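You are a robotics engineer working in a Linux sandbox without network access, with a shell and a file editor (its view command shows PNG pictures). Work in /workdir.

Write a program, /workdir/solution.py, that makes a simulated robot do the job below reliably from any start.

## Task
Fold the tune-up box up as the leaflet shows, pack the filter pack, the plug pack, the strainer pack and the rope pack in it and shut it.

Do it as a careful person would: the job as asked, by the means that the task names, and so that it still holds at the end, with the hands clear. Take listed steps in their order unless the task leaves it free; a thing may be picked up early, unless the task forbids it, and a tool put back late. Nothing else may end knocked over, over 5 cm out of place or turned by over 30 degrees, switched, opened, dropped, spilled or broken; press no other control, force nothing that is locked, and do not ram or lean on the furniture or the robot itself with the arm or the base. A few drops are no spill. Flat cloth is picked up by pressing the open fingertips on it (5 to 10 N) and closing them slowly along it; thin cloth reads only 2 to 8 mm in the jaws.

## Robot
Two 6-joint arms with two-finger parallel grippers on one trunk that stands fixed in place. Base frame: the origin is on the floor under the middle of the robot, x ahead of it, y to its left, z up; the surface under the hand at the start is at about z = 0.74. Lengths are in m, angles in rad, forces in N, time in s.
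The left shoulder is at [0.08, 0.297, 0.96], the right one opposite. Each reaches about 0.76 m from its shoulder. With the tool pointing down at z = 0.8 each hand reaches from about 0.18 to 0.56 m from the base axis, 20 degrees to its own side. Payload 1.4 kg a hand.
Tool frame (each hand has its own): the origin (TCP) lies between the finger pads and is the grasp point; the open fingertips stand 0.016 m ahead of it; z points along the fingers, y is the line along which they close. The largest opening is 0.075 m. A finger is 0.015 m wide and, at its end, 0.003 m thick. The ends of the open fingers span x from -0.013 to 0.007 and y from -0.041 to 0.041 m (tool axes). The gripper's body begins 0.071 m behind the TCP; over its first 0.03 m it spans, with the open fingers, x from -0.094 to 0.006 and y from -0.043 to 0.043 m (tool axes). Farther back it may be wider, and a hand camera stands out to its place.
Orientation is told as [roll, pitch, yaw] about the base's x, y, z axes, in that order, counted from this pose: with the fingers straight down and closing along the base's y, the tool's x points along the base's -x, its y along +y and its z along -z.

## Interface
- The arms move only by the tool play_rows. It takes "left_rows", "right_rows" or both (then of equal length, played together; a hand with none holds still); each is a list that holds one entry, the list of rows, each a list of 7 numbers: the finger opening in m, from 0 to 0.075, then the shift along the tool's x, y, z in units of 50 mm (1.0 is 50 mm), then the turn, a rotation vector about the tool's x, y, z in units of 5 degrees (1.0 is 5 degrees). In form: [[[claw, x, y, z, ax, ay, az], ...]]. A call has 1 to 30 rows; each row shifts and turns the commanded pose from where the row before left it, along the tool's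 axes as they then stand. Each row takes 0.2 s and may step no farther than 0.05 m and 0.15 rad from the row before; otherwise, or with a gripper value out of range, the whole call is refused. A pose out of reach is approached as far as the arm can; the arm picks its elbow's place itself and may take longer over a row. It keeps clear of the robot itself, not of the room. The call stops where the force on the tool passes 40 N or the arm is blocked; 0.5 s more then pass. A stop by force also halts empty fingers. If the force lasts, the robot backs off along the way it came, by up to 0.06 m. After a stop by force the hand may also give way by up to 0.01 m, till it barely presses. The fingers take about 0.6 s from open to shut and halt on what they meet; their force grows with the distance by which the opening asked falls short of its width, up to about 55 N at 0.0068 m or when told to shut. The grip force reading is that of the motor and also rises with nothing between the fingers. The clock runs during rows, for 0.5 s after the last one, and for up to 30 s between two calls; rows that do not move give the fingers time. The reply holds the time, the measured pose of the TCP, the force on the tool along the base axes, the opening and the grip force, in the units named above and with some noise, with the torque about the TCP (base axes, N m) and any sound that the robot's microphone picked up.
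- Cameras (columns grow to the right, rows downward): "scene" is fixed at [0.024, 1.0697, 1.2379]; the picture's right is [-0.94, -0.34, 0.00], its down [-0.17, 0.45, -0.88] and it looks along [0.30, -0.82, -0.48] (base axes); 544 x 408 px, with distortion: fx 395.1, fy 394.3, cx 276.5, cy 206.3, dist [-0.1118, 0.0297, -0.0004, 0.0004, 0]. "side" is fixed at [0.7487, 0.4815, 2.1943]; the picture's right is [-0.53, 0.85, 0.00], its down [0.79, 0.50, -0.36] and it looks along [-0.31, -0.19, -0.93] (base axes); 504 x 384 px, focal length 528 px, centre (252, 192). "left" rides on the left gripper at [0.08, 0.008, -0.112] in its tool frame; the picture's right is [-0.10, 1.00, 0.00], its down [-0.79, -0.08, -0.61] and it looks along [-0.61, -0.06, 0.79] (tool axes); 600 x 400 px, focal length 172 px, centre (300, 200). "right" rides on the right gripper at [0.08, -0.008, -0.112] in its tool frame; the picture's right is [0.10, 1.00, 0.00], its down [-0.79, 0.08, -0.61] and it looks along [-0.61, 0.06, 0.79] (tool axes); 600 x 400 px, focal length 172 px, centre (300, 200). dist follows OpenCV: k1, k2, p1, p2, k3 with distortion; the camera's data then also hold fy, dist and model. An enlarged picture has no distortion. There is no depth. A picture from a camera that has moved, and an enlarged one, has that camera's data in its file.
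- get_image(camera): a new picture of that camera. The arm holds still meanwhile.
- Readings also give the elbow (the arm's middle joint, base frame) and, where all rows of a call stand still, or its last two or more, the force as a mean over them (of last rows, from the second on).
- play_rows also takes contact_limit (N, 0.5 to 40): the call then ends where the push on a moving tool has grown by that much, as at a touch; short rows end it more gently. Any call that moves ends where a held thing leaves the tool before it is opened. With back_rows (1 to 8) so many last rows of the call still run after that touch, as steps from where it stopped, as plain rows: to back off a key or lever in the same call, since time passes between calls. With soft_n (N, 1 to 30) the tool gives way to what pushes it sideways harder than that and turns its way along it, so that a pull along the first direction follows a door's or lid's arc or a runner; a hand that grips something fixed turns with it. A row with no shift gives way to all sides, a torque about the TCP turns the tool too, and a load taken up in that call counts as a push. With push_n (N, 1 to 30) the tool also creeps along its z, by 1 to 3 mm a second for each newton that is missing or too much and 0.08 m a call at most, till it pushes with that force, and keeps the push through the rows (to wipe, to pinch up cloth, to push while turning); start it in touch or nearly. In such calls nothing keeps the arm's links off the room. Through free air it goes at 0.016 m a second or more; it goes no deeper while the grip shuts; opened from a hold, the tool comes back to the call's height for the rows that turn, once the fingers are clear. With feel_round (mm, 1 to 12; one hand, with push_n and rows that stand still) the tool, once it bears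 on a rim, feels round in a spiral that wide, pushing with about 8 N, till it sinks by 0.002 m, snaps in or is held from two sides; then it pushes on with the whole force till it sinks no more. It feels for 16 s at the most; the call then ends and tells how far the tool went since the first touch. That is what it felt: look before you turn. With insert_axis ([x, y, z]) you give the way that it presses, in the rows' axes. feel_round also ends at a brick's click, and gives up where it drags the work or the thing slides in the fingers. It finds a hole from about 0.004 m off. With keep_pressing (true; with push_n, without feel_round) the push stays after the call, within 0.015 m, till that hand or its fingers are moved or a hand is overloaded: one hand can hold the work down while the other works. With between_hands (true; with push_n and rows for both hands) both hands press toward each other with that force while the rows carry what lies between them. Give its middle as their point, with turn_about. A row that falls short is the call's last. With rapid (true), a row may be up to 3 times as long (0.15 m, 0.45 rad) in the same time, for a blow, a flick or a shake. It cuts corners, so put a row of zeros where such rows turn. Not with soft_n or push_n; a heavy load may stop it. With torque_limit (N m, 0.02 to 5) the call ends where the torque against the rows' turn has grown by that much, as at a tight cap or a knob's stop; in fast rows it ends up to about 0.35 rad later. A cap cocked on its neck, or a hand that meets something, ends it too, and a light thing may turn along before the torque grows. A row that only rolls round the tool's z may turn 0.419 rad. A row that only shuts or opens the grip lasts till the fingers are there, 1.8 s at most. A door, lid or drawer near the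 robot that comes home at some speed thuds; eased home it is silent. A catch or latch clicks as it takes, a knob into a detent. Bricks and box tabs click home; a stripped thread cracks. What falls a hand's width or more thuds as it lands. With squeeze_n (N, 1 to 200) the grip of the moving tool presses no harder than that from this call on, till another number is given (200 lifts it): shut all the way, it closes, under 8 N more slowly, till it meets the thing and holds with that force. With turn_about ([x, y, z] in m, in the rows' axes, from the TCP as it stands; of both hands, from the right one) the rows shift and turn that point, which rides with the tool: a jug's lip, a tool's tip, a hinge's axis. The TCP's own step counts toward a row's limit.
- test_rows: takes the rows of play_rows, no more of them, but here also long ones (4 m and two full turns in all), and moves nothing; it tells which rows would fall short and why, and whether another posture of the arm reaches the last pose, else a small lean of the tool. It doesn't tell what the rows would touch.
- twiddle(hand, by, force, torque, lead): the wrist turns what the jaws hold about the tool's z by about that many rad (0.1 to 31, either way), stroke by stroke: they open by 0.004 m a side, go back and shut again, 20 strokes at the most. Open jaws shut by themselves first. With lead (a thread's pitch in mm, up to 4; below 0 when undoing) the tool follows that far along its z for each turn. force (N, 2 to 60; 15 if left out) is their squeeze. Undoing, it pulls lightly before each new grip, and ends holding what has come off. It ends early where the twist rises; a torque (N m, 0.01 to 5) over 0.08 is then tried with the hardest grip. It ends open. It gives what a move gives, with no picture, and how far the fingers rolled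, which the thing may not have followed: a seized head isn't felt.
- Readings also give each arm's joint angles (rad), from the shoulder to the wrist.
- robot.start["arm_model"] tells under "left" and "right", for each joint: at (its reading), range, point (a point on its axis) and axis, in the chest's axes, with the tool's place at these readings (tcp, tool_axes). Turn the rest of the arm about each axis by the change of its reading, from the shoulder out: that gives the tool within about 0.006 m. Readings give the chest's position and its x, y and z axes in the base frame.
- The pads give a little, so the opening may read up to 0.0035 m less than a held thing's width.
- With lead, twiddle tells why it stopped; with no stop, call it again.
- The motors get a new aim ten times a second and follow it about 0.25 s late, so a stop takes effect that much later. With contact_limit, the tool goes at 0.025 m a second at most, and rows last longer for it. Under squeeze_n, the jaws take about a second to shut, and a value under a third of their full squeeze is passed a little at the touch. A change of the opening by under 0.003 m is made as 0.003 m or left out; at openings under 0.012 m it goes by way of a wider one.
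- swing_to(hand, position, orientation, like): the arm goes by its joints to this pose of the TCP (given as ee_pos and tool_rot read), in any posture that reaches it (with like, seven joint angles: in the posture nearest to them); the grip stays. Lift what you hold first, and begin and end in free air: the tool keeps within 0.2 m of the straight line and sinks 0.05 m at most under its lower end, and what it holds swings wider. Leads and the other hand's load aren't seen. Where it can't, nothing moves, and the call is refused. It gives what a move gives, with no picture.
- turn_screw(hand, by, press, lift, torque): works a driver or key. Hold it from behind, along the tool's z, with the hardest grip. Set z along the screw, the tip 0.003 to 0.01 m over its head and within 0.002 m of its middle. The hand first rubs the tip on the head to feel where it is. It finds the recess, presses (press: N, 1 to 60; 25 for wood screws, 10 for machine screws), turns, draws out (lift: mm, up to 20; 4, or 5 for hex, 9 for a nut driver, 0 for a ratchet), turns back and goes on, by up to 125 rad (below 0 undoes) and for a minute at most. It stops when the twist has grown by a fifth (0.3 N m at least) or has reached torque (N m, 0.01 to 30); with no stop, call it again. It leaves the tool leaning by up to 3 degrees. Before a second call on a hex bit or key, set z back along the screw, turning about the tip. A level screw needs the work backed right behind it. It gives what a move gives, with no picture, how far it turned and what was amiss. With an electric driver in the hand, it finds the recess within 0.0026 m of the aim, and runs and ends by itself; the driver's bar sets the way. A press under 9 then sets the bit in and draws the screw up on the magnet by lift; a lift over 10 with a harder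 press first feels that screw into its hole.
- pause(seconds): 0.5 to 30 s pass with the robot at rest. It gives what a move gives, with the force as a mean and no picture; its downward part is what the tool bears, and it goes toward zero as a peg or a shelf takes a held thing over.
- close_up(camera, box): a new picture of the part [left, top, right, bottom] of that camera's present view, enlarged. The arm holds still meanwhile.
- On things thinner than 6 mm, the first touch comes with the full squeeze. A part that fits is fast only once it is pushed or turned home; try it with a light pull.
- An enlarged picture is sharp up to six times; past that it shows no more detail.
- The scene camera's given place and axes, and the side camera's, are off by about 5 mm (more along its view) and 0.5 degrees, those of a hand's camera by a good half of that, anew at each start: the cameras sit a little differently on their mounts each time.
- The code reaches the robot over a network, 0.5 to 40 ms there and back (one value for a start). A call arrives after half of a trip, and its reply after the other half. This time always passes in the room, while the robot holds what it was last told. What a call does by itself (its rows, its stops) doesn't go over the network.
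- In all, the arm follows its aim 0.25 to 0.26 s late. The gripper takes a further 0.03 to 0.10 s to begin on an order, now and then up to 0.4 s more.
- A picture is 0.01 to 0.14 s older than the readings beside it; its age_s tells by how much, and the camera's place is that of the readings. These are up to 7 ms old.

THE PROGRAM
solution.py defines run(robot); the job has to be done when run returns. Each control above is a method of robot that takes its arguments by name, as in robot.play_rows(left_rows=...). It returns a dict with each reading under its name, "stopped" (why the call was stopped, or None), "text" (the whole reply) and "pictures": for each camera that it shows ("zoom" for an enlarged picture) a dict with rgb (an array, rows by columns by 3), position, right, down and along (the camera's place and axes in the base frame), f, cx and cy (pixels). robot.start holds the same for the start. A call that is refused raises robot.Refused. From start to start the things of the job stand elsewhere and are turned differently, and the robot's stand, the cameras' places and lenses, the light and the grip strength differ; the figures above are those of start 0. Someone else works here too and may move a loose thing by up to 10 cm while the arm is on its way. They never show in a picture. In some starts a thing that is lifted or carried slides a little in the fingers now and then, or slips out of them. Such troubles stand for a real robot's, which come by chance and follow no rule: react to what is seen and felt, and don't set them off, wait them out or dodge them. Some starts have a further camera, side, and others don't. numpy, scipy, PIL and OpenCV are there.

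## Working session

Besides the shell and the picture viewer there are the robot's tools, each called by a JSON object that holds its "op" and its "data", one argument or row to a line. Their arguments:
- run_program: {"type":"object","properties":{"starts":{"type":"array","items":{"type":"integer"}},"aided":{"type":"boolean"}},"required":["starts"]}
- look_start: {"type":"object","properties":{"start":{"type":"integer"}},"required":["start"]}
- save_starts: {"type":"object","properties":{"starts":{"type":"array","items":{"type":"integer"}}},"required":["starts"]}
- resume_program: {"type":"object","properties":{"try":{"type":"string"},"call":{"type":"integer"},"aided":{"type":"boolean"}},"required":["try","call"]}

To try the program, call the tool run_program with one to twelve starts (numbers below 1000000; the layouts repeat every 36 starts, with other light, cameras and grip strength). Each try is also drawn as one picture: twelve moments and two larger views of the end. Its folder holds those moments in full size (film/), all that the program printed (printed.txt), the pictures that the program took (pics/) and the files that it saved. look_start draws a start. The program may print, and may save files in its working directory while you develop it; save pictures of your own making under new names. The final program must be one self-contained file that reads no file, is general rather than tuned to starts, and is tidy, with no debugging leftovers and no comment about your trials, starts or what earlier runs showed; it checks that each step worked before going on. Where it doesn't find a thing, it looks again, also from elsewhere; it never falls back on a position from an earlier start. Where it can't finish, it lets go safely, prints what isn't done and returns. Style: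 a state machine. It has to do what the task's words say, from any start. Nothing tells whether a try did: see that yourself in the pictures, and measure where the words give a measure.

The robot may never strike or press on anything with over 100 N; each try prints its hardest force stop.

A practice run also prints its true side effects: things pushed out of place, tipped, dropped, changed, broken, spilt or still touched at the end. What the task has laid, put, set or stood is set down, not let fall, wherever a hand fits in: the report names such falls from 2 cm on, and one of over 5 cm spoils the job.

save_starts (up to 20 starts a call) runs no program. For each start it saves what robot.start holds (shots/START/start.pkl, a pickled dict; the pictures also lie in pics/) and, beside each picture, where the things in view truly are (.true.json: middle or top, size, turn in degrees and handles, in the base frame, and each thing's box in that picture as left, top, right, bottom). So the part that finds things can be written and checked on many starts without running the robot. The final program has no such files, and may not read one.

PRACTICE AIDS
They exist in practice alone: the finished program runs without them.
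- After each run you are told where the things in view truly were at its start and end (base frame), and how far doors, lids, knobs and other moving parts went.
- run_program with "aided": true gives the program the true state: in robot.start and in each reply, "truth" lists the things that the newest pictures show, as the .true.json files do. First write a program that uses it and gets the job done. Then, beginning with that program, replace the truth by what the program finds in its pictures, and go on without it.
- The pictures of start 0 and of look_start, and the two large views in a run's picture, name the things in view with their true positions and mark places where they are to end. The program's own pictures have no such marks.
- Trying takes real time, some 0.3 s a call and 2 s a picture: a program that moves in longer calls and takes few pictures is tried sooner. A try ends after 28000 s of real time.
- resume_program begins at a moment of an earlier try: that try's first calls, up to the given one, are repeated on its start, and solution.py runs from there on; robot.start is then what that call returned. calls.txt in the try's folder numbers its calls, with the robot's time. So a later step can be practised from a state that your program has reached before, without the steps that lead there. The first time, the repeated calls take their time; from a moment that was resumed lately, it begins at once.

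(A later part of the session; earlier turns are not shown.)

```bash
cd /workdir; cat src/a_geom.py src/b_arm.py src/c_box.py
```

```text
import itertools
import math

import cv2
import numpy as np
from scipy import ndimage
from scipy.spatial import distance
from scipy.spatial.transform import Rotation

# Lengths are in mm and angles in degrees everywhere; the robot's units appear only in Robot calls.

X, Y, Z = np.eye(3)
TOOL_DOWN = np.diag([-1.0, 1.0, -1.0])
HANDS = ("left", "right")
TIP = 16.0                      # the fingertips lie this far ahead of the TCP
OPEN = 75.0


class Trouble(Exception):
    """A step did not work."""


def unit(v):
    v = np.asarray(v, float)
    return v / np.linalg.norm(v)


def wrap(angle, period=360.0):
    return (angle + period / 2) % period - period / 2


def sind(a):
    return math.sin(math.radians(a))


def cosd(a):
    return math.cos(math.radians(a))


def heading(v):
    return math.degrees(math.atan2(v[1], v[0]))


def rot(axis, angle):
    x, y, z = unit(axis)
    k = np.array([[0, -z, y], [z, 0, -x], [-y, x, 0]])
    return np.eye(3) + sind(angle) * k + (1 - cosd(angle)) * k @ k


def rotvec(R):
    return np.degrees(Rotation.from_matrix(R).as_rotvec())


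def from_rotvec(v):
    return Rotation.from_rotvec(np.radians(v)).as_matrix()


def frame(R=None, p=(0, 0, 0)):
    T = np.eye(4)
    if R is not None:
        T[:3, :3] = R
    T[:3, 3] = p
    return T


def shift(*p):
    return frame(None, p[0] if len(p) == 1 else p)


def inv(T):
    return frame(T[:3, :3].T, -T[:3, :3].T @ T[:3, 3])


def apply(T, points):
    return np.asarray(points, float) @ T[:3, :3].T + T[:3, 3]


def turn_about(point, axis, angle):
    R = rot(axis, angle)
    return frame(R, point - R @ np.asarray(point, float))


def planar(x, y, yaw, z=0.0):
    return frame(rot(Z, yaw), (x, y, z))


def blend(A, B, s):
    turn = from_rotvec(s * rotvec(A[:3, :3].T @ B[:3, :3]))
    return frame(A[:3, :3] @ turn, (1 - s) * A[:3, 3] + s * B[:3, 3])


def apart(A, B):
    """Distance and angle between two poses."""
    return np.linalg.norm(A[:3, 3] - B[:3, 3]), np.linalg.norm(rotvec(A[:3, :3].T @ B[:3, :3]))


def aim(along, camera_side):
    """Tool orientation with the fingers pointing along one direction and the camera toward another."""
    z = unit(along)
    x = unit(np.asarray(camera_side, float) - z * np.dot(z, camera_side))
    return np.column_stack([x, np.cross(z, x), z])


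def tip_pose(R, point, tip=(0, 0, TIP)):
    """The TCP pose that puts a given point of the fingers on a point."""
    return frame(R, np.asarray(point, float) - R @ np.asarray(tip, float))
from a_geom import *


# ---------------------------------------------------------------- arms

JOINT_LOW = np.array([-148.0, -88.0, 2.0, -88.0, 2.0, -118.0])
JOINT_HIGH = np.array([173.0, 118.0, 175.0, 88.0, 178.0, 118.0])
SHOULDER_Z = 960.0
UPPER_ARM, FOREARM, FOREARM_SLOPE = 264.0, math.hypot(245, 60), math.atan2(60, 245)
WRIST_IN_TOOL = np.array([-44.0, 0.0, -166.3])


def side_of(hand):
    return 1.0 if hand == "left" else -1.0


def arm_base(hand):
    return np.array([60.0, 300.0 * side_of(hand), SHOULDER_Z])


def posture(hand, T):
    """Joint angles for a TCP pose, the margin to the nearest joint limit, and points along the arm."""
    s = side_of(hand)
    wrist = apply(T, WRIST_IN_TOOL)
    d = wrist - arm_base(hand)
    yaw = heading(d)
    plane = rot(Z, yaw)
    R = plane.T @ T[:3, :3]
    pitch = math.atan2(-R[0, 2], -R[2, 2])
    roll = math.degrees(math.asin(max(-1.0, min(1.0, R[1, 2]))))
    rest = (rot(Y, math.degrees(pitch)) @ rot(X, roll)).T @ R @ TOOL_DOWN
    spin = heading(rest[:, 0])
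    r = math.hypot(d[0], d[1]) - 20 + 74 * math.sin(pitch)
    h = d[2] + 74 * math.cos(pitch)
    span = math.hypot(r, h)
    spare = UPPER_ARM + FOREARM - span
    span = min(max(span, 30.0), UPPER_ARM + FOREARM - 1e-6)
    upper = math.atan2(h, r) + math.acos((UPPER_ARM ** 2 + span ** 2 - FOREARM ** 2) / (2 * UPPER_ARM * span))
    er, eh = UPPER_ARM * math.cos(upper), UPPER_ARM * math.sin(upper)
    fore = math.degrees(FOREARM_SLOPE - math.atan2(h - eh, r - er))
    q2 = 90 - math.degrees(upper)
    q = np.array([-s * yaw, q2, 90 + fore - q2, 90 + math.degrees(pitch) - fore, 90 + s * roll, s * spin])
    margin = min(np.min(q - JOINT_LOW), np.min(JOINT_HIGH - q), spare)
    points = [arm_base(hand) + plane @ (20 + a, 0, b) for a, b in ((0, 0), (er, eh), (r, h))] + [wrist]
    return q, margin, np.array(points)


def true_pose(hand, q, errors=np.zeros(27)):
    """The TCP pose for joint readings, given the arm's errors: 6 joint offsets, then 7 link shifts."""
    s = side_of(hand)
    q = q + errors[:6]
    links = ((rot(Z, -s * q[0]), arm_base(hand)), (rot(Y, q[1]), (20, 0, 0)), (rot(Y, q[2] - 90), (0, 0, 264)),
             (rot(Y, q[3] - 90), (245, 0, 60)), (rot(X, s * (q[4] - 90)), (0, 0, -74)),
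             (rot(Z, s * q[5]), (0, 0, 0)), (TOOL_DOWN, (-44, 0, -166.3)))
    T = np.eye(4)
    for (R, p), off in zip(links, errors[6:].reshape(7, 3)):
        T = T @ frame(R, p + off)
    return T


def camera_mount(hand):
    s = side_of(hand)
    axes = np.array([[-0.0978 * s, -0.7866, -0.6096], [0.9952, -0.0773 * s, -0.0599 * s], [0, -0.6126, 0.7904]])
    return frame(Rotation.from_matrix(axes).as_matrix(), (79.8, 7.8 * s, -112.0))


def cuboid(xs, ys, zs):
    return np.array([(x, y, z) for x in xs for y in ys for z in zs], float)


def rod(a, b, radius):
    along = unit(np.subtract(b, a))
    across = unit(np.cross(along, X if abs(along[0]) < 0.8 else Y))
    ring = np.array([rot(along, k * 45) @ across for k in range(8)]) * radius * 1.05
    return np.vstack([a + ring, b + ring])


def gripper_parts(hand, gap):
    """Convex pieces of the gripper in the tool frame."""
    levels = ((TIP, -5, 3), (-14, -35, 7.5), (-42, -64, 19), (-52, -100, 23), (-65, -100, 23))
    parts = []
    for s in (-1, 1):
        rings = [cuboid((x, 7), (s * gap / 2, s * (gap / 2 + t)), (z,)) for z, x, t in levels]
        parts += [np.vstack(pair) for pair in zip(rings, rings[1:])]
    y = 8 * side_of(hand)
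    return parts + [cuboid((-97, 7), (-43, 43), (-90, -65)), rod((-44, 0, -90), (-44, 0, -200), 29),
                    cuboid((68, 98), (y - 12, y + 12), (-135, -105)), rod((-20, 0, -122), (75, y, -124), 6)]


def arm_parts(hand, T):
    """Convex pieces of the arm in the base frame."""
    shoulder, elbow, forearm_end, wrist = posture(hand, T)[2]
    outward = unit(np.cross(T[:3, 2], np.cross(Z, wrist - shoulder)))
    return [rod(shoulder, elbow, 42), rod(elbow, forearm_end, 45), rod(forearm_end, wrist, 40),
            rod(wrist, wrist + 72 * outward, 32), rod(forearm_end, wrist + 55 * outward, 32)]


def build_finger_balls():
    """Balls (x, distance from the pad, z, radius) that fill one finger."""
    balls = []
    for depth in (1.5, 6, 11, 17, 24, 31, 39, 48, 58, 70):
        radius = np.interp(depth, (0, 30, 58, 68), (3, 7.5, 19, 23)) / 2
        back = np.interp(depth, (0, 58, 68), (-5, -64, -100)) + radius
        count = math.ceil((7 - radius - back) / max(5, 1.3 * radius)) + 1
        balls += [(x, radius, TIP - depth, radius) for x in np.linspace(back, 7 - radius, count)]
    return np.array(balls)


FINGER_BALLS = build_finger_balls()
PALM_BALLS = np.array([(x, y, -78, 14) for x in (-84, -64, -44, -24, -6) for y in (-30, -10, 10, 30)]
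                      + [(-44, 0, -z, 30) for z in (105, 125, 145, 166)]
                      + [(83, 0, -120, 24), (50, 0, -123, 12), (25, 0, -123, 12), (0, 0, -122, 12)], float)


def finger_balls(T, gap):
    x, y, z, radius = FINGER_BALLS.T
    centres = np.vstack([np.c_[x, s * (gap / 2 + y), z] for s in (-1, 1)])
    return np.c_[apply(T, centres), np.tile(radius, 2)]


def arm_balls(T, joints):
    """Balls (centre, radius) round the gripper's body and the arm, in the base frame."""
    shoulder, elbow, forearm_end, wrist = joints
    outward = unit(np.cross(T[:3, 2], np.cross(Z, wrist - shoulder)))
    arm = [(*forearm_end, 52), (*(wrist + 65 * outward), 38), (*((forearm_end + wrist) / 2 + 58 * outward), 34)]
    arm += [(*(forearm_end + s * (elbow - forearm_end)), 36) for s in (0.2, 0.4, 0.6, 0.8)]
    return np.vstack([np.c_[apply(T, PALM_BALLS[:, :3]), PALM_BALLS[:, 3]], arm])


class Hands:
    """Moves the two tools through absolute poses and keeps track of what they were told."""

    def __init__(self, robot):
        self.robot = robot
        self.reply = robot.start
        self.told = {h: self.pose(h) for h in HANDS}
        self.grip = {h: OPEN for h in HANDS}

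    def pose(self, hand):
        R = Rotation.from_euler("xyz", self.reply[hand + "_tool_rot"]).as_matrix() @ TOOL_DOWN
        return frame(R, 1000 * np.array(self.reply[hand + "_ee_pos"]))

    def force(self, hand):
        return np.array(self.reply[hand + "_contact_force"], float)

    def gap(self, hand):
        return 1000 * self.reply[hand + "_finger_gap"]

    def swing(self, hand, T):
        """Goes by the joints; returns whether the robot found a way."""
        q = np.radians(posture(hand, T)[0])
        try:
            self.reply = self.robot.swing_to(
                hand=hand, position=(T[:3, 3] / 1000).tolist(), like=np.insert(q, 2, 0.0).tolist(),
                orientation=Rotation.from_matrix(T[:3, :3] @ TOOL_DOWN).as_euler("xyz").tolist())
        except self.robot.Refused:
            return False
        self.told[hand] = self.pose(hand) if self.reply["stopped"] else T.copy()
        return not self.reply["stopped"]

    def move(self, paths, speed=150.0, turn=35.0, grips=None, settle=0, **options):
        """Follows the waypoints {hand: [pose, ...]}, with one opening for all of them or one for each.

        Two hands pass their waypoints together. Returns why the robot stopped early, or None.
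        """
        step, twist = min(0.2 * speed, 45.0), min(0.2 * turn, 8.0)
        count = max(1, *(len(p) for p in paths.values()))
        stops, openings = {}, {}
        for h, path in paths.items():
            stops[h] = [self.told[h], *path]
            stops[h] += stops[h][-1:] * (count - len(path))
            wanted = (grips or {}).get(h, self.grip[h])
            openings[h] = [self.grip[h], *wanted] if np.ndim(wanted) else [wanted] * (count + 1)
        marks = []
        for i in range(count):
            legs = [apart(*s[i:i + 2]) for s in stops.values()]
            n = max(1, math.ceil(max(max(d / step, a / twist) for d, a in legs) - 1e-6))
            marks += [(i, (k + 1) / n) for k in range(n)]
        marks += marks[-1:] * settle
        for first in range(0, len(marks), 30):
            tracks, rows = {}, {}
            for h in paths:
                part = marks[first:first + 30]
                tracks[h] = [self.told[h]] + [blend(*stops[h][i:i + 2], s) for i, s in part]
                widths = [np.clip(np.interp(s, (0, 1), openings[h][i:i + 2]), 0, OPEN) for i, s in part]
                rows[h + "_rows"] = [[self._row(*leg) for leg in zip(widths, tracks[h], tracks[h][1:])]]
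                self.grip[h] = float(widths[-1])
            self.reply = self.robot.play_rows(**rows, **options)
            stopped = self.reply["stopped"]
            for h, track in tracks.items():
                self.told[h] = self._told_after(h, track, stopped)
            if stopped:
                return stopped
        return None

    @staticmethod
    def _row(width, A, B):
        step = inv(A) @ B
        return [float(width) / 1000] + (step[:3, 3] / 50).tolist() + (rotvec(step[:3, :3]) / 5).tolist()

    def _told_after(self, hand, track, stopped):
        if not stopped:
            return track[-1]
        here = self.pose(hand)
        if "row's line" not in stopped:
            return here
        fine = [blend(a, b, s) for a, b in zip(track, track[1:]) for s in np.linspace(0, 1, 21)]
        return min(fine, key=lambda T: np.dot(apart(T, here), (1.0, 0.5)))

    def go(self, hand, *poses, grip=None, **options):
        return self.move({hand: list(poses)}, grips=None if grip is None else {hand: grip}, **options)

    def set_grip(self, hand, width, **options):
        return self.go(hand, grip=width, settle=1, **options)

    def pause(self, seconds):
        self.reply = self.robot.pause(seconds=seconds)

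    def picture(self, camera, box=None):
        if box is None:
            self.seen = self.robot.get_image(camera=camera)
        else:
            self.seen = self.robot.close_up(camera=camera, box=[int(round(b)) for b in box])
        return self.seen["pictures"][camera if box is None else "zoom"]
from b_arm import *


# ---------------------------------------------------------------- the box

CARD = 3.0
TABLE_Z = 740.0


def mirrored(outline):
    return [(-u, v) for u, v in outline[::-1]]


def symmetric(half):
    return half + mirrored(half)


def build_panels():
    """Panel name -> (parent, point on its crease, crease axis, outline), in the flat blank.

    The origin lies on the table under the middle of the floor; the lid is toward +v.
    """
    ear = [(100, 83.5), (148, 83.5), (148, 124), (138, 143.2), (100, 143.2)]
    wing = [(92.5, 146.3), (100, 148), (110, 154.3), (120, 164), (129, 179), (137.2, 195.3), (137.2, 278.7),
            (92.5, 295.6)]
    panels = {
        "floor": (None, (0, 0), X, symmetric([(96.5, -86.6), (96.5, 86.6)])),
        "front": ("floor", (0, -86.6), -X, symmetric([(98, -140), (98, -86.6)])),
        "ridge": ("front", (0, -139.7), -X, symmetric([(94.3, -146.4), (94.5, -140)])),
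        "inner": ("ridge", (0, -146.4), -X, symmetric([(36, -198), (38, -201), (68, -201), (70, -198),
                                                       (91, -198), (94.3, -146.4)])),
        "back": ("floor", (0, 86.6), X, symmetric([(96.5, 86.6), (96.5, 140)])),
        "lid": ("back", (0, 139.7), X, symmetric([(92.5, 140), (92.5, 302.7)])),
        "flap": ("lid", (0, 302.3), X, symmetric([(87, 302.7), (76, 347.5)])),
    }
    for name, s in (("near", -1), ("far", 1)):
        def place(outline, s=s):
            return outline if s > 0 else mirrored(outline)
        panels[name + " side"] = ("floor", (s * 96.5, 0), -s * Y,
                                  place([(96.5, -83.5), (149.7, -83.5), (149.7, 83.5), (96.5, 83.5)]))
        panels[name + " front ear"] = (name + " side", (0, -83.2), -X, place([(u, -v) for u, v in ear[::-1]]))
        panels[name + " back ear"] = (name + " side", (0, 83.2), X, place(ear))
        panels[name + " wing"] = ("lid", (s * 92.5, 0), -s * Y, place(wing))
    return {name: (parent, np.array([*point, CARD / 2]), axis, np.array(outline, float))
            for name, (parent, point, axis, outline) in panels.items()}


PANELS = build_panels()
CREASES = [name for name in PANELS if name != "floor"]


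def panel_frames(angles):
    """Where each panel of the flat blank goes under the given crease angles."""
    frames = {"floor": np.eye(4)}
    for name in CREASES:
        parent, point, axis, _ = PANELS[name]
        frames[name] = frames[parent] @ turn_about(point, axis, angles.get(name, 0.0))
    return frames


class View:
    """A picture with its camera; the pose's columns are right, down and along."""

    def __init__(self, name, picture):
        self.name = name
        self.rgb = np.asarray(picture["rgb"])
        R = Rotation.from_matrix(np.column_stack([picture[k] for k in ("right", "down", "along")])).as_matrix()
        self.given = self.pose = frame(R, 1000 * np.asarray(picture["position"], float))
        self.f = np.array([picture["f"], picture.get("fy", picture["f"])], float)
        self.centre = np.array([picture["cx"], picture["cy"]], float) - 0.5
        self.size = self.rgb.shape[1::-1]
        if picture.get("dist") is not None:
            K = np.array([[self.f[0], 0, self.centre[0]], [0, self.f[1], self.centre[1]], [0, 0, 1]])
            self.rgb = cv2.undistort(self.rgb, K, np.asarray(picture["dist"], float))

    def project(self, points, pose=None):
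        c = apply(inv(self.pose if pose is None else pose), points)
        return self.centre + self.f * c[..., :2] / np.maximum(c[..., 2:], 1.0)

    def rays(self, pixels):
        xy = (np.asarray(pixels, float) - self.centre) / self.f
        return np.concatenate([xy, np.ones_like(xy[..., :1])], -1) @ self.pose[:3, :3].T

    def on_level(self, pixels, z):
        d = self.rays(pixels)
        return self.pose[:3, 3] + d * ((z - self.pose[2, 3]) / d[..., 2:])

    def holds(self, pixels, border=0.0):
        return np.all((pixels >= border) & (pixels <= np.array(self.size) - 1 - border), axis=-1)
```

```bash
cd /workdir; cat src/d_see.py src/e_rig.py
```

```text
from c_box import *


# ---------------------------------------------------------------- seeing

def card_likeness(rgb):
    """0 to 1 for each pixel: how much its colour is that of brown card, whatever the shade."""
    c = cv2.GaussianBlur(rgb.astype(np.float32), (0, 0), 0.7) + 2
    warmth = np.log(c[..., 0] / c[..., 2])
    tint = np.log(c[..., 0] / c[..., 1]) - 0.42 * warmth
    return (np.clip((warmth - 0.25) / 0.2, 0, 1) * np.clip((1.25 - warmth) / 0.15, 0, 1)
            * np.clip((0.18 - abs(tint)) / 0.06, 0, 1) * np.clip((c[..., 0] - 25) / 20, 0, 1))


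def sample(image, pixels):
    p = np.asarray(pixels, np.float32)
    return cv2.remap(image, p[..., 0], p[..., 1], cv2.INTER_LINEAR, borderMode=cv2.BORDER_REPLICATE)


def silhouette(view, parts):
    """Mask of the convex pieces (base frame) in a picture."""
    mask = np.zeros(view.size[::-1], np.uint8)
    for part in parts:
        depth = apply(inv(view.pose), part)[:, 2] - 25
        ahead, behind = depth > 0, depth <= 0
        if not ahead.any():
            continue
        s = (depth[ahead, None] / (depth[ahead, None] - depth[None, behind]))[..., None]
        cuts = (part[ahead, None] * (1 - s) + part[None, behind] * s).reshape(-1, 3)
        pixels = np.clip(view.project(np.vstack([part[ahead], cuts])), -2e4, 2e4)
        cv2.fillConvexPoly(mask, cv2.convexHull(np.round(pixels).astype(np.int32)), 1)
    return mask


def build_edge_samples():
    """Points along the panels' outlines, with panel number, direction along and direction outward."""
    rows = []
    for i, (_, _, _, outline) in enumerate(PANELS.values()):
        after = np.roll(outline, -1, 0)
        turn = np.sign(np.sum(outline[:, 0] * after[:, 1] - outline[:, 1] * after[:, 0]))
        for a, b in zip(outline, after):
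            length = np.linalg.norm(b - a)
            count, t = int(length / 6), (b - a) / length
            rows += [[i, *(a + (k + 0.5) / count * (b - a)), CARD / 2, *t, 0, turn * t[1], -turn * t[0], 0]
                     for k in range(count)]
    rows = np.array(rows)
    return rows[:, 0].astype(int), rows[:, 1:4], rows[:, 4:7], rows[:, 7:]


EDGE_PANEL, EDGE_POINT, EDGE_ALONG, EDGE_OUT = build_edge_samples()


def panel_slabs(frames):
    return [apply(frames[name], np.vstack([np.c_[outline, np.full(len(outline), z)] for z in (0, CARD)]))
            for name, (_, _, _, outline) in PANELS.items()]


def outline_in(view, frames):
    """The points of the box's outer contour: panel numbers, places, pixels and outward directions."""
    stack = np.array([frames[name] for name in PANELS])[EDGE_PANEL]
    R = stack[:, :3, :3]
    middle = np.einsum("nij,nj->ni", R, EDGE_POINT) + stack[:, :3, 3]
    along, out = np.einsum("nij,nj->ni", R, EDGE_ALONG), np.einsum("nij,nj->ni", R, EDGE_OUT)
    across = np.cross(middle - view.pose[:3, 3], along)
    across *= np.sign(np.sum(across * out, 1))[:, None] / (np.linalg.norm(across, axis=1)[:, None] + 1e-9)
    points = middle + R[:, :, 2] * (CARD / 2 * np.sign(np.sum(across * R[:, :, 2], 1)))[:, None]
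    pixels = view.project(points)
    tangent = view.project(points + along) - pixels
    normal = np.c_[tangent[:, 1], -tangent[:, 0]] / (np.linalg.norm(tangent, axis=1)[:, None] + 1e-9)
    normal *= np.sign(np.sum((view.project(points + across) - pixels) * normal, 1))[:, None]
    box = silhouette(view, panel_slabs(frames)).astype(np.float32)
    beyond = sample(box, pixels[:, None] + np.array([2.5, 4.0])[None, :, None] * normal[:, None]).max(1)
    keep = view.holds(pixels, 4) & (apply(inv(view.pose), points)[:, 2] > 40) & (beyond < 0.3)
    return EDGE_PANEL[keep], points[keep], pixels[keep], normal[keep]


def find_card_edges(view, pixels, normals, reach, hidden):
    """Offsets along the normals to where the card ends, and whether such an edge was found."""
    s = np.arange(-np.ceil(reach.max()) - 4, np.ceil(reach.max()) + 4.01, 0.5)
    line = pixels[:, None] + s[None, :, None] * normals[:, None]
    step = ndimage.correlate1d(sample(view.card, line), np.r_[np.ones(6), 0, -np.ones(6)] / 6, mode="nearest")
    slope = -ndimage.gaussian_filter1d(sample(view.warm, line), 1.5, order=1)
    usable = (step > 0.45) & (abs(s) <= reach[:, None]) & (sample(hidden, line) < 0.1) & view.holds(line, 2)
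    score = np.where(usable, slope, 0) * np.exp(-0.5 * (s / reach[:, None]) ** 2)
    i, n = np.clip(score.argmax(1), 1, len(s) - 2), np.arange(len(pixels))
    a, b, c = slope[n, i - 1], slope[n, i], slope[n, i + 1]
    return s[i] + 0.5 * np.clip(0.5 * (a - c) / (a - 2 * b + c - 1e-9), -1, 1), score[n, i] > 0.6


class Estimate:
    """Kalman filter over the errors of arms and cameras, the box's place and its crease angles."""

    SLACK = np.array([0.8] * 3 + [0.2] * 3)

    def __init__(self):
        spreads = {"place": [1.0, 1.0, 0.2], "creases": [0.2] * len(CREASES)}
        for hand in HANDS:
            spreads[hand, "arm"] = [3.0] * 6 + [12.0] * 3 + [2.0] * 15 + [3.0] * 3
            spreads[hand, "mount"] = [3.5] * 3 + [0.35] * 3
            spreads[hand, "slack"] = list(self.SLACK)
        for camera in ("scene", "side"):
            spreads[camera] = [8.0, 8.0, 12.0] + [0.7] * 3
        ends = np.cumsum([len(s) for s in spreads.values()])
        self.part = {key: np.arange(end - len(s), end) for (key, s), end in zip(spreads.items(), ends)}
        self.P = np.diag(np.concatenate(list(spreads.values())) ** 2)
        self.x = np.zeros(ends[-1])
        self.last_joints = {}

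    def loosen(self, index, spread, value=None):
        """Forgets what was known about some of the state."""
        self.P[index, :] = self.P[:, index] = 0
        self.P[index, index] = np.square(spread)
        if value is not None:
            self.x[index] = value

    def crease_index(self, name):
        return self.part["creases"][CREASES.index(name)]

    def box(self, x=None):
        return planar(*(self.x if x is None else x)[self.part["place"]], TABLE_Z)

    def angles(self, x=None):
        return dict(zip(CREASES, (self.x if x is None else x)[self.part["creases"]]))

    def frames(self, x=None):
        box = self.box(x)
        return {name: box @ F for name, F in panel_frames(self.angles(x)).items()}

    @staticmethod
    def nudge(d):
        return frame(from_rotvec(d[3:]), d[:3])

    def tool_at(self, hand, q, x=None):
        x = self.x if x is None else x
        return true_pose(hand, q, x[self.part[hand, "arm"]]) @ self.nudge(x[self.part[hand, "slack"]])

    def tool(self, hand, read, x=None):
        """Where the TCP truly is when it reads as given."""
        return self.tool_at(hand, posture(hand, read)[0], x)

    def reading(self, hand, true):
        """What the TCP has to read to be truly at a pose."""
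        read = true
        for _ in range(4):
            read = read @ inv(self.tool(hand, read)) @ true
        return read

    def camera(self, view, x=None):
        x = self.x if x is None else x
        if view.name not in HANDS:
            return view.given @ self.nudge(x[self.part[view.name]])
        mount = camera_mount(view.name)
        return self.tool(view.name, view.given @ inv(mount), x) @ mount @ self.nudge(x[self.part[view.name, "mount"]])

    def arm_moved(self, hand, read):
        """The play in the joints is the less known the farther the arm has gone since its last picture."""
        q = posture(hand, read)[0]
        kept = math.exp(-np.abs(q - self.last_joints.get(hand, q)).max() / 20)
        index = self.part[hand, "slack"]
        self.x[index] *= kept
        self.P[index, :] *= kept
        self.P[:, index] *= kept
        self.P[index, index] += (1 - kept ** 2) * self.SLACK ** 2
        self.last_joints[hand] = q

    def _jacobian(self, view, x, panels, points, normals):
        """How far each contour point moves along its normal, per unit of each state variable."""
        pose, eps = self.camera(view, x), 0.01
        J = np.zeros((len(points), len(x)))
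        pixels = view.project(points, pose)
        keys = [(view.name, k) for k in ("arm", "mount", "slack")] if view.name in HANDS else [view.name]
        for j in np.concatenate([self.part[k] for k in keys]):
            moved = self.camera(view, x + eps * (np.arange(len(x)) == j))
            J[:, j] = np.sum((view.project(points, moved) - pixels) * normals, 1) / eps
        back = np.array([inv(F) for F in self.frames(x).values()])
        for j in np.concatenate([self.part["place"], self.part["creases"]]):
            change = (np.array(list(self.frames(x + eps * (np.arange(len(x)) == j)).values())) @ back)[panels]
            moved = np.einsum("nij,nj->ni", change[:, :3, :3], points) + change[:, :3, 3]
            J[:, j] = np.sum((view.project(moved, pose) - pixels) * normals, 1) / eps
        return J

    def _solve(self, x, J, offsets, weights):
        """One Kalman update, linearised at x."""
        information = np.linalg.inv(self.P) + J.T @ (J * weights[:, None])
        P = np.linalg.inv(information)
        return self.x + P @ (J.T @ (weights * (offsets + J @ (x - self.x)))), P

    def fit(self, views, least=0.55):
        """Takes in the box's contour from pictures; returns the share of it that was found in place."""
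        x, P = self.x.copy(), self.P
        for widest in (30, 20, 12, 8, 5, 3, 2.5):
            J, offsets, found, reach = [], [], [], []
            for view in views:
                view.pose = self.camera(view, x)
                panels, points, pixels, normals = outline_in(view, self.frames(x))
                clear = sample(view.hidden, pixels[:, None])[:, 0] < 0.1 if len(pixels) else np.zeros(0, bool)
                if clear.sum() < 5:
                    continue
                J.append(self._jacobian(view, x, panels[clear], points[clear], normals[clear]))
                reach.append(np.clip(3 * np.sqrt(np.sum(J[-1] @ self.P * J[-1], 1)), 2.5, widest))
                edges = find_card_edges(view, pixels[clear], normals[clear], reach[-1], view.hidden)
                offsets.append(edges[0])
                found.append(edges[1])
            if not J:
                return 0.0
            J, offsets, found, reach = (np.concatenate(a) for a in (J, offsets, found, reach))
            start, rest = x, offsets
            for scale in (1.0, 0.5, 0.25, 0.15):
                weights = found / (1 + (rest / np.maximum(scale * reach, 0.7)) ** 2) ** 2
                x, P = self._solve(start, J, offsets, weights)
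                rest = offsets - J @ (x - start)
        share = float(np.mean(found & (abs(rest) < 1.2)))
        if share >= least and found.sum() >= 20:
            self.x, self.P = x, P
        for view in views:
            view.pose = self.camera(view)
        return share

    def fit_fingertips(self, view, gap):
        """Ties a hand camera to its fingers, from a close picture of the open fingertips over card."""
        hand = view.name
        index = self.part[hand, "mount"]
        tips = np.array([(6.3, s * (gap / 2 + 1.3), 15.3) for s in (-1, 1)])

        def predict(d):
            return view.project(tips, camera_mount(hand) @ self.nudge(d)).ravel()

        seen, scale = [], view.f[0] / 172
        for u, v in predict(self.x[index]).reshape(2, 2):
            left, top = int(u - 14 * scale), int(v - 14 * scale)
            if left < 0 or top < 0:
                return False
            red = cv2.GaussianBlur(view.rgb[top:int(v + 14 * scale), left:int(u + 14 * scale), 0], (0, 0), 1.0)
            labels, _ = ndimage.label(red < 0.5 * (np.percentile(red, 3) + np.percentile(red, 65)))
            bottom = labels[-1][labels[-1] > 0]
            if not bottom.size:
                return False
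            rows, columns = np.nonzero(labels == np.bincount(bottom).argmax())
            near = rows <= rows.min() + 0.8 * scale
            if rows.min() == 0 or np.ptp(columns[near]) > 5 * scale:
                return False
            seen += [left + columns[near].mean(), top + rows.min() - 0.5]
        J = np.zeros((4, len(self.x)))
        base = predict(self.x[index])
        J[:, index] = np.column_stack([(predict(self.x[index] + 0.01 * e) - base) / 0.01 for e in np.eye(6)])
        self.x, self.P = self._solve(self.x, J, np.array(seen) - base, np.full(4, 1 / (0.25 * scale) ** 2))
        return True
from d_see import *


# ---------------------------------------------------------------- hands and eyes together

def other(hand):
    return HANDS[hand == "left"]


class Rig:
    """Moves the hands in true coordinates and keeps the estimate up to date."""

    def __init__(self, robot):
        self.hands = Hands(robot)
        self.estimate = Estimate()

    def where(self, hand):
        return self.estimate.tool(hand, self.hands.pose(hand))

    def aimed(self, hand):
        return self.estimate.tool(hand, self.hands.told[hand])

    def move(self, paths, **options):
        readings = {h: [self.estimate.reading(h, T) for T in path] for h, path in paths.items()}
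        if any(posture(h, T)[1] < 1 for h, path in readings.items() for T in path):
            raise Trouble("a pose is out of the arm's reach")
        return self.hands.move(readings, **options)

    def go(self, hand, *poses, grip=None, **options):
        return self.move({hand: poses}, grips=None if grip is None else {hand: grip}, **options)

    def rebase(self, hand):
        """Takes the pose of a free hand as its command, which pushing lets drift."""
        self.hands.told[hand] = self.hands.pose(hand)

    def home_in(self, hand, T, within=1.2, **options):
        """Brings a free hand to a pose, making up for what the soft joints fall short."""
        self.go(hand, T, **{"speed": 80.0, "settle": 1, **options})
        for _ in range(3):
            if np.linalg.norm(apply(self.where(hand), TIP * Z) - apply(T, TIP * Z)) < within:
                break
            self.rebase(hand)
            self.go(hand, T, settle=1)

    def swing(self, hand, T):
        return self.hands.swing(hand, self.estimate.reading(hand, T))

    def robot_parts(self, without_camera_of=None):
        parts = [cuboid((-110, 130), (-410, 410), (835, 905)), rod((0, 0, 300), (0, 0, 840), 75)]
        for hand in HANDS:
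            T = self.where(hand)
            own = gripper_parts(hand, self.hands.gap(hand))
            parts += [apply(T, p) for p in (own[:-2] if hand == without_camera_of else own)] + arm_parts(hand, T)
        return parts

    def prepare(self, camera, picture):
        view = View(camera, picture)
        if camera in HANDS:
            self.estimate.arm_moved(camera, view.given @ inv(camera_mount(camera)))
        view.pose = self.estimate.camera(view)
        view.card = card_likeness(view.rgb)
        view.warm = view.rgb[..., 0].astype(np.float32) - view.rgb[..., 2]
        grow = 2 * int(np.clip(view.f[0] / 130, 5, 14)) + 1
        view.hidden = cv2.dilate(silhouette(view, self.robot_parts(camera)),
                                 np.ones((grow, grow), np.uint8)).astype(np.float32)
        return view

    def view(self, camera, around=None):
        """A new picture; enlarged to hold the given points, if any."""
        if around is None:
            return self.prepare(camera, self.hands.picture(camera))
        whole = View(camera, self.hands.robot.start["pictures"][camera])
        pose = self.estimate.camera(whole) if camera not in HANDS else self.where(camera) @ camera_mount(camera)
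        pixels = whole.project(around, pose)
        low = np.clip(pixels.min(0), 0, np.array(whole.size) - 40)
        high = np.clip(pixels.max(0), low + 39, whole.size)
        return self.prepare(camera, self.hands.picture(camera, [*low, *high]))
```

```bash
cd /workdir; cat src/f_plan.py; cat dev/exp.py dev/mock.py dev/util.py dev/stiff.py
```

```text
from e_rig import *


# ---------------------------------------------------------------- keeping clear

TRUNK = (shift(0, 0, 893), np.array([172.0, 410.0, 50.0]))
FIXED_BALLS = np.array([(60, 300, 978, 60), (60, -300, 978, 60)] + [(-47, 0, z, 27) for z in range(950, 1400, 40)], float)


def panel_block(name, F):
    outline = PANELS[name][3]
    low, high = outline.min(0), outline.max(0)
    return F @ shift(*(low + high) / 2, CARD / 2), np.array([*(high - low) / 2, CARD / 2])


class Blocks:
    """Named cuboids, each a frame at its middle with half its size."""

    def __init__(self, blocks):
        self.names = list(blocks)
        self.back = np.array([inv(F) for F, _ in blocks.values()])
        self.half = np.array([half for _, half in blocks.values()])

    def gaps(self, balls):
        """The least distance of each cuboid from the balls."""
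        local = balls[:, :3] @ self.back[:, :3, :3].transpose(0, 2, 1) + self.back[:, None, :3, 3]
        out = np.abs(local) - self.half[:, None]
        away = np.linalg.norm(np.maximum(out, 0), axis=2) + np.minimum(out.max(2), 0)
        return (away - balls[:, 3]).min(1)


def ball_gap(a, b):
    return (distance.cdist(a[:, :3], b[:, :3]) - a[:, 3:] - b[:, 3]).min()


def coarse_balls(hand, T, gap):
    return np.vstack([arm_balls(T, posture(hand, T)[2]), finger_balls(T, gap)[::5]])


class Room(Rig):
    """Knows what stands where, and finds ways for the arms."""

    def __init__(self, robot):
        super().__init__(robot)
        self.things = {}
        self.random = np.random.default_rng(0)

    def blocks(self, angles=None):
        box = self.estimate.box()
        frames = panel_frames({**self.estimate.angles(), **(angles or {})})
        return Blocks({**{name: panel_block(name, box @ F) for name, F in frames.items()}, **self.things})

    def joint_room(self, hand, T):
        """How far a true pose is from the arm's limits and from the robot's own body."""
        _, margin, joints = posture(hand, self.estimate.reading(hand, T))
        balls = arm_balls(T, joints)
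        return min(margin, Blocks({"trunk": TRUNK}).gaps(balls)[0], ball_gap(balls, FIXED_BALLS))

    def room(self, hand, T, gap, blocks, touched=()):
        """The least distance from the things in the room; the fingers may touch those named."""
        body, fingers = arm_balls(T, posture(hand, T)[2]), finger_balls(T, gap)
        free = [name not in touched for name in blocks.names]
        gaps = [blocks.gaps(body).min(), blocks.gaps(fingers)[free].min(initial=99.0),
                (body[:, 2] - body[:, 3]).min() - TABLE_Z]
        if "table" not in touched:
            gaps.append((fingers[:, 2] - fingers[:, 3]).min() - TABLE_Z)
        return min(gaps)

    def _way_checker(self, hand, ends, gap, load):
        blocks = self.blocks()
        partner = np.vstack([coarse_balls(other(hand), self.where(other(hand)), self.hands.gap(other(hand))),
                             FIXED_BALLS])
        trunk = Blocks({"trunk": TRUNK})

        def rooms(q):
            T = self.estimate.tool_at(hand, q)
            _, margin, joints = posture(hand, true_pose(hand, q))
            balls = np.vstack([arm_balls(T, joints), finger_balls(T, gap)[::5]])
            free = self.room(hand, T, gap, blocks)
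            if load is not None:
                carried = np.c_[apply(T, load[:, :3]), load[:, 3]]
                free = min(free, blocks.gaps(carried).min(), (carried[:, 2] - carried[:, 3]).min() - TABLE_Z)
                balls = np.vstack([balls, carried])
            return np.array([margin, trunk.gaps(balls)[0], ball_gap(balls, partner), free])

        wanted = np.array([6.0, 10.0, 22.0, 25.0])
        at_ends = [(q, rooms(q) - 0.5) for q in ends]

        def is_free(q):
            needed = np.min([wanted] + [r + 0.8 * max(0.0, np.abs(q - end).max() - 2) for end, r in at_ends], axis=0)
            return bool(np.all(rooms(q) >= needed))
        return is_free

    def _find_way(self, start, goal, is_free):
        """Joint waypoints from two random trees that grow toward each other."""
        def steps(a, b):
            return np.linspace(a, b, 2 + int(np.abs(b - a).max() / 2.5))[1:]

        def is_clear(a, b):
            return all(is_free(q) for q in self.random.permutation(steps(a, b)))

        def grow(tree, target):
            branch = min(tree, key=lambda nodes: np.linalg.norm(nodes[-1] - target))
            reached = list(itertools.takewhile(is_free, steps(branch[-1], target)))
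            if not reached:
                return None
            tree += [branch + [q] for q in reached[::-1][::6]]
            return branch + [reached[-1]]

        if is_clear(start, goal):
            return [start, goal]
        trees = [[start]], [[goal]]
        for i in range(600):
            spread = np.array([25, 25, 25, 25, 25, 40]) * self.random.uniform(0.2, 1.5)
            target = start + self.random.uniform() * (goal - start) + spread * self.random.normal(size=6)
            first = grow(trees[i % 2], np.clip(target, JOINT_LOW, JOINT_HIGH))
            second = first and grow(trees[1 - i % 2], first[-1])
            if second and np.allclose(first[-1], second[-1]):
                way = (first + second[-2::-1])[::1 - 2 * (i % 2)]
                for _ in range(25):
                    a, b = sorted(self.random.integers(len(way) - 1, size=2))
                    p, q = (way[k] + self.random.uniform() * (way[k + 1] - way[k]) for k in (a, b))
                    if a < b and is_clear(p, q):
                        way = way[:a + 1] + [p, q] + way[b + 1:]
                return way
        raise Trouble("no free way for the arm")

    def travel(self, hand, T, grip=None, load=None, speed=200.0):
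        """Goes to a true pose round everything known; a load is given as balls in the tool frame."""
        self.rebase(hand)
        start = posture(hand, self.hands.told[hand])[0]
        goal, margin, _ = posture(hand, self.estimate.reading(hand, T))
        if margin < 1:
            raise Trouble("a pose is out of the arm's reach")
        gap = max(self.hands.gap(hand), grip or 0.0)
        way = self._find_way(start, goal, self._way_checker(hand, (start, goal), gap, load))
        along = np.r_[0, np.cumsum([np.abs(b - a).max() + 1e-6 for a, b in zip(way, way[1:])])]
        marks = np.linspace(0, along[-1], 2 + int(along[-1] / 4.5))[1:]
        joints = np.column_stack([np.interp(marks, along, column) for column in np.transpose(way)])
        stopped = self.hands.go(hand, *[true_pose(hand, q) for q in joints], grip=grip, speed=speed, turn=40, settle=1)
        if stopped:
            raise Trouble("the arm was stopped on its way: " + stopped)
import sys; sys.path.insert(0,'/workdir/src'); sys.path.insert(0,'/workdir/dev')
from g_fold import *
from util import draw,sheet,true_box
import pickle,os,copy
from scipy.spatial import ConvexHull
np.set_printoptions(precision=1,suppress=True,linewidth=200)
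NAMES={'left side':'near side','right side':'far side','left front ear':'near front ear','right front ear':'far front ear','left back ear':'near back ear','right back ear':'far back ear','front wall':'front','wall top':'ridge','inner wall':'inner','back wall':'back','lid':'lid','lid flap':'flap','left lid wing':'near wing','right lid wing':'far wing'}
SHORT={'near side':'nS','far side':'fS','near front ear':'nFE','far front ear':'fFE','near back ear':'nBE','far back ear':'fBE','front':'F','ridge':'R','inner':'I','back':'B','lid':'L','flap':'T','near wing':'nW','far wing':'fW'}
def true_angles(reply):
    return {NAMES[t['name'][12:]]:t['now'] for t in reply.get('truth',[]) if t['name'][12:] in NAMES}
def tbox(reply):
    for t in reply.get('truth',[]):
        if t['name']=='tune-up box': return t
def ints(v): return ','.join(f'{x:.0f}' for x in v)
def fmt(a): return ' '.join(f'{SHORT[k]}={a[k]:.0f}' for k in CREASES if k in a and abs(a[k])>2.5)
class Dev(Folder):
    verbose=False
    def note(s,text,*hands):
        if text[0]=='#' and not s.verbose: return
        if hands: s.log(text,*hands)
        else: print(text)
    def __init__(s,robot):
        if 'left_ee_pos' not in robot.start: robot.start=robot.pause(seconds=0.5)
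        super().__init__(robot); mv=s.hands.move
        def loud(*a,**k):
            r=mv(*a,**k)
            if r: print('   !!',r[:90])
            return r
        s.hands.move=loud; s.shots=[]; s.ang={}; s.ang.update(true_angles(robot.start))
    def log(s,tag,*hands):
        r=s.hands.reply; a=true_angles(r); s.ang.update(a); b=tbox(r); out=f"{r['time']:.0f}s {tag} {fmt(a)}"
        if b: out+=f" box={b['centre'][0]*1e3:.0f},{b['centre'][1]*1e3:.0f},{b['yaw']:.0f}"+(f" z{b['centre'][2]*1e3:.0f} tilt{b['tilt']}" if b['tilt'] or b['centre'][2]>.7435 else '')
        for h in hands:
            T=inv(s.estimate.box())@s.where(h); Bx=s.estimate.box()[:3,:3]
            out+=f" | {h[0]} {ints(apply(T,(1,0,TIP)))} F={ints(Bx.T@s.hands.force(h))} g={s.hands.gap(h):.1f}/{r[h+'_grip_force']:.0f}N"
        for k in r:
            if 'sound' in k or 'heard' in k: out+=f' {k}={r[k]}'
        print(out)
    def shot(s,tag,cams=('scene',),centre=(0,0,40),r=170):
        for c in cams:
            v=s.view(c,None if c in HANDS else apply(s.estimate.box(),np.array(centre)+cuboid((-r,r),(-r,r),(-r*.3,r*.5))))
            s.ang.update(true_angles(s.hands.seen))
            im=cv2.resize(v.rgb[:,:,::-1],(544,408)); cv2.putText(im,tag,(3,18),0,.6,(0,0,255),2); s.shots.append(im)
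        sheet(s.shots[-12:],'sheet.png',3)
    def look(s,hand):
        s.keep(hand); s.sync()
    def keep(s,cam,around=None):
        v=s.view(cam,around); s.ang.update(true_angles(s.hands.seen)); s.k=getattr(s,'k',0)+1
        pickle.dump(dict(view=v,est=copy.deepcopy(s.estimate),ang=dict(s.ang),box=tbox(s.hands.seen),truth=s.hands.seen.get('truth')),open(f'v{s.k:03d}.pkl','wb')); return v
    def disturbed(s,*creases):
        s.log('after'); s.sync()
    def sync(s):
        b=tbox(s.hands.reply) or tbox(getattr(s.hands,"seen",{}))
        if not b: return
        s.estimate.x[s.estimate.part['place']]=[b['centre'][0]*1e3,b['centre'][1]*1e3,b['yaw']]
        if getattr(s.hands.robot,'mock',0) is True: return
        for k,v in s.ang.items(): s.estimate.x[s.estimate.crease_index(k)]=v
    def save(s,name): pickle.dump((s.estimate,s.hands.told,s.hands.grip,s.ang,{k:dict(p) for k,p in s.hands.robot.start['pictures'].items()}),open(name,'wb'))
    def load(s,name):
        s.estimate,s.hands.told,s.hands.grip,s.ang,pics=pickle.load(open(name,'rb'))
        if getattr(s.hands.robot,'__class__').__name__=='Mock':
            for h in HANDS: s.hands.robot.put(h,s.hands.told[h])
            s.hands.reply=s.hands.robot.pause(1)
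        for k,p in pics.items(): s.hands.robot.start.setdefault('pictures',{}).setdefault(k,p)
def lean(yaw,pitch=0,roll=0): return rot(Z,yaw)@rot(Y,-pitch)@rot(X,roll)@TOOL_DOWN
def home(hand): s=side_of(hand); return frame(lean(0),(250,s*400,930))
def calibrate(R):
    E=R.estimate; R.sync(); c=E.box()[:3,3]
    for hand in HANDS:
        s=side_of(hand); R.swing(other(hand),home(other(hand)))
        for i,(dx,dy,z,yaw,pitch,roll) in enumerate([(-60,0,880,-20,0,0),(0,-50,800,-40,20,0),(0,-50,800,-40,45,0),(0,0,800,-90,30,0),(-30,0,800,-40,10,35),(-30,0,800,-40,10,-35),(-60,60,800,30,0,0),(-100,0,800,-120,0,0)]):
            T=frame(lean(s*yaw,pitch,s*roll),(c[0]+dx,c[1]+s*dy,z))
            if posture(hand,T)[1]<3 or not R.swing(hand,T): continue
            b=R.where(hand); sh=E.fit([R.view(hand)]); print(hand,i,round(sh,2),R.where(hand)[:3,3]-b[:3,3])
        R.swing(hand,frame(lean(-s*40),(c[0],c[1]+10,785)))
        v=R.view(hand,apply(R.where(hand),cuboid((-12,25),(-60,60),(16,)))); print(E.fit_fingertips(v,R.hands.gap(hand)),E.x[E.part[hand,'mount']])
        print(E.fit([R.view(hand)]))
        R.swing(hand,home(hand))
    for c in ('scene','side'):
        print(c,E.fit([R.view(c,np.vstack(panel_slabs(E.frames())))]),E.x[E.part[c]])

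def press(R,hand,Rb,uv,z=CARD,force=12,grip=0):
    B=R.estimate.box(); T=lambda h:B@tip_pose(Rb,(*uv,z+h))
    R.go(hand,T(25),grip=grip); R.go(hand,T(5),speed=60)
    R.go(hand,T(-8),speed=15,contact_limit=3); R.log('touch',hand)
    if force: R.go(hand,shift(0,0,-force/2.5)@R.aimed(hand),speed=20); R.log('press',hand)

def tips(R,hand,T):
    E=R.estimate
    print('swing',R.swing(hand,T))
    v=R.view(hand,apply(R.where(hand),cuboid((-12,25),(-60,60),(16,)))); print(E.fit_fingertips(v,R.hands.gap(hand)),E.x[E.part[hand,'mount']])
    print(E.fit([R.view(hand)]))
def refit(R,hand):
    b=R.where(hand); sh=R.estimate.fit([R.view(hand)]); print('refit',hand,round(sh,2),R.where(hand)[:3,3]-b[:3,3])
def touch(R,hand,Rb,uv,z,force=6,tip=(0,0,TIP),grip=0):
    """returns the height at which the surface was felt"""
    B=R.estimate.box(); T=lambda h:B@tip_pose(Rb,(*uv,h),tip)
    R.go(hand,T(z+12),grip=grip,speed=80); h=z-3
    for i in range(6):
        R.go(hand,T(h),speed=25,settle=2); f=R.hands.force(hand)[2]; m=apply(inv(B)@R.where(hand),tip)[2]
        if f>4 and m-h>2: break
        h-=3
    s=m+0.15*f; print(f'touch {hand} expected {z} felt {s:.1f} F={f}')
    R.go(hand,T(s-force/1.7),speed=25,settle=2)
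    return s
def session(robot,state,body,rebase=False):
    R=Dev(robot); now=dict(R.ang); R.load('/workdir/'+state); R.ang.update(now)
    if rebase:
        for h in HANDS: R.rebase(h); R.hands.grip[h]=R.hands.gap(h)
    R.sync()
    try: body(R,R.estimate,R.hands)
    except Trouble as e: print('TROUBLE',e)
    finally: R.save('a.pkl')
"""dry run: python3 dev/mock.py [state.pkl]  (kinematics only)"""
import sys,pickle,os,runpy,copy; sys.path.insert(0,'/workdir/src'); sys.path.insert(0,'/workdir/dev')
from b_arm import *
class Mock:
    class Refused(Exception): pass
    mock=True
    def __init__(s):
        s.start=pickle.load(open('/workdir/shots/21/start.pkl','rb')); s.r=dict(s.start); s.r['stopped']=None; s.r['text']=''; s.n=0
        s.start['stopped']=None
        s.T={h:Hands(s).pose(h) for h in HANDS}
    def put(s,h,T):
        s.T[h]=T; s.r[h+'_ee_pos']=(T[:3,3]/1000).tolist(); s.r[h+'_tool_rot']=Rotation.from_matrix(T[:3,:3]@TOOL_DOWN).as_euler('xyz').tolist()
    def play_rows(s,**k):
        s.n+=1; assert set(k)<={'left_rows','right_rows','contact_limit','back_rows','soft_n','push_n','keep_pressing','torque_limit','squeeze_n','turn_about','rapid'},k
        for h in HANDS:
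            if h+'_rows' in k:
                rows=k[h+'_rows'][0]; assert 1<=len(rows)<=30
                T=s.T[h]
                for r in rows:
                    assert 0<=r[0]<=.075 and np.linalg.norm(r[1:4])<=1 and np.linalg.norm(r[4:])*5<=8.59,r
                    T=T@frame(from_rotvec(np.array(r[4:])*5),np.array(r[1:4])*50)
                s.put(h,T); s.r[h+'_finger_gap']=max(rows[-1][0],.003); s.r[h+'_contact_force']=[0,0,k.get('push_n',20)]
        s.r['time']+=1; return copy.copy(s.r)
    def pause(s,seconds): return copy.copy(s.r)
    def swing_to(s,hand,position,orientation,like):
        s.put(hand,frame(Rotation.from_euler('xyz',orientation).as_matrix()@TOOL_DOWN,np.array(position)*1e3)); return copy.copy(s.r)
    def pic(s,c):
        p=dict(s.start['pictures'][c])
        if c in HANDS:
            C=s.T[c]@camera_mount(c); p.update(position=C[:3,3]/1e3,right=C[:3,0],down=C[:3,1],along=C[:3,2],rgb=p['rgb']*0)
        return p
    def get_image(s,camera): return {'pictures':{camera:s.pic(camera)}}
    def close_up(s,camera,box): return {'pictures':{'zoom':s.pic(camera)}}
if __name__=='__main__':
    os.makedirs('/tmp/mock',exist_ok=True); os.chdir('/tmp/mock')
    m=Mock(); runpy.run_path('/workdir/solution.py')['run'](m); print('calls',m.n)
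import sys,pickle,json,glob; sys.path.insert(0,'/workdir/src')
from d_see import *
def draw(view,B,angles={},pose=None,im=None,col=(0,255,0),k=1):
    if im is None: im=cv2.resize(view.rgb[:,:,::-1],None,fx=k,fy=k,interpolation=cv2.INTER_CUBIC)
    F=panel_frames(angles)
    for n,(pa,pt,ax,o) in PANELS.items():
        P=apply(B@F[n],np.c_[o,np.full(len(o),CARD)])
        for a,b in zip(P,np.roll(P,-1,0)):
            S=np.linspace(a,b,8); c=apply(inv(view.pose if pose is None else pose),S); S=S[c[:,2]>20]
            if len(S)>1: cv2.polylines(im,[np.round(((view.project(S,pose)+.5)*k-.5)*16).astype(np.int32)],False,col,1,cv2.LINE_AA,4)
    return im
def sheet(ims,path,cols=3,size=None):
    size=size or ims[0].shape[1::-1]
    ims=[cv2.resize(i,size,interpolation=cv2.INTER_AREA if i.shape[1]>size[0] else cv2.INTER_CUBIC) for i in ims]
    while len(ims)%cols: ims.append(ims[0]*0)
    cv2.imwrite(path,np.vstack([np.hstack(ims[i:i+cols]) for i in range(0,len(ims),cols)]))
def true_box(th):
    b=th['tune-up box']; return planar(b['centre'][0]*1e3,b['centre'][1]*1e3,b['yaw'],TABLE_Z)
import sys,pickle; sys.path.insert(0,'/workdir/src')
from b_arm import *
np.set_printoptions(precision=2,suppress=True,linewidth=200)
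D=pickle.load(open(sys.argv[1],'rb'))
def jac(h,q):
    T=true_pose(h,q); J=[]
    for e in np.eye(6):
        U=true_pose(h,q+e*.01); J.append(np.r_[(U[:3,3]-T[:3,3])/1000,np.radians(rotvec(U[:3,:3]@T[:3,:3].T))]/np.radians(.01))
    return np.array(J).T
A=[];Bv=[]
for tag,told,pose,qr,F,M,st in D:
    q=posture('left',pose)[0]; qc=posture('left',told)[0]
    tau=jac('left',q).T@np.r_[F,M]
    if st: continue
    A.append(q-qc);Bv.append(tau)
    if tag!='side': print(tag,(q-qc),tau,np.array(F))
A=np.array(A);Bv=np.array(Bv)
for i in range(6):
    k,c=np.polyfit(A[:,i],Bv[:,i],1); print(i,'Nm/deg',round(k,3),'Nm/rad',round(k*57.3),round(c,2),'res',np.std(Bv[:,i]-k*A[:,i]-c).round(3),'range',np.ptp(A[:,i]).round(2))
```

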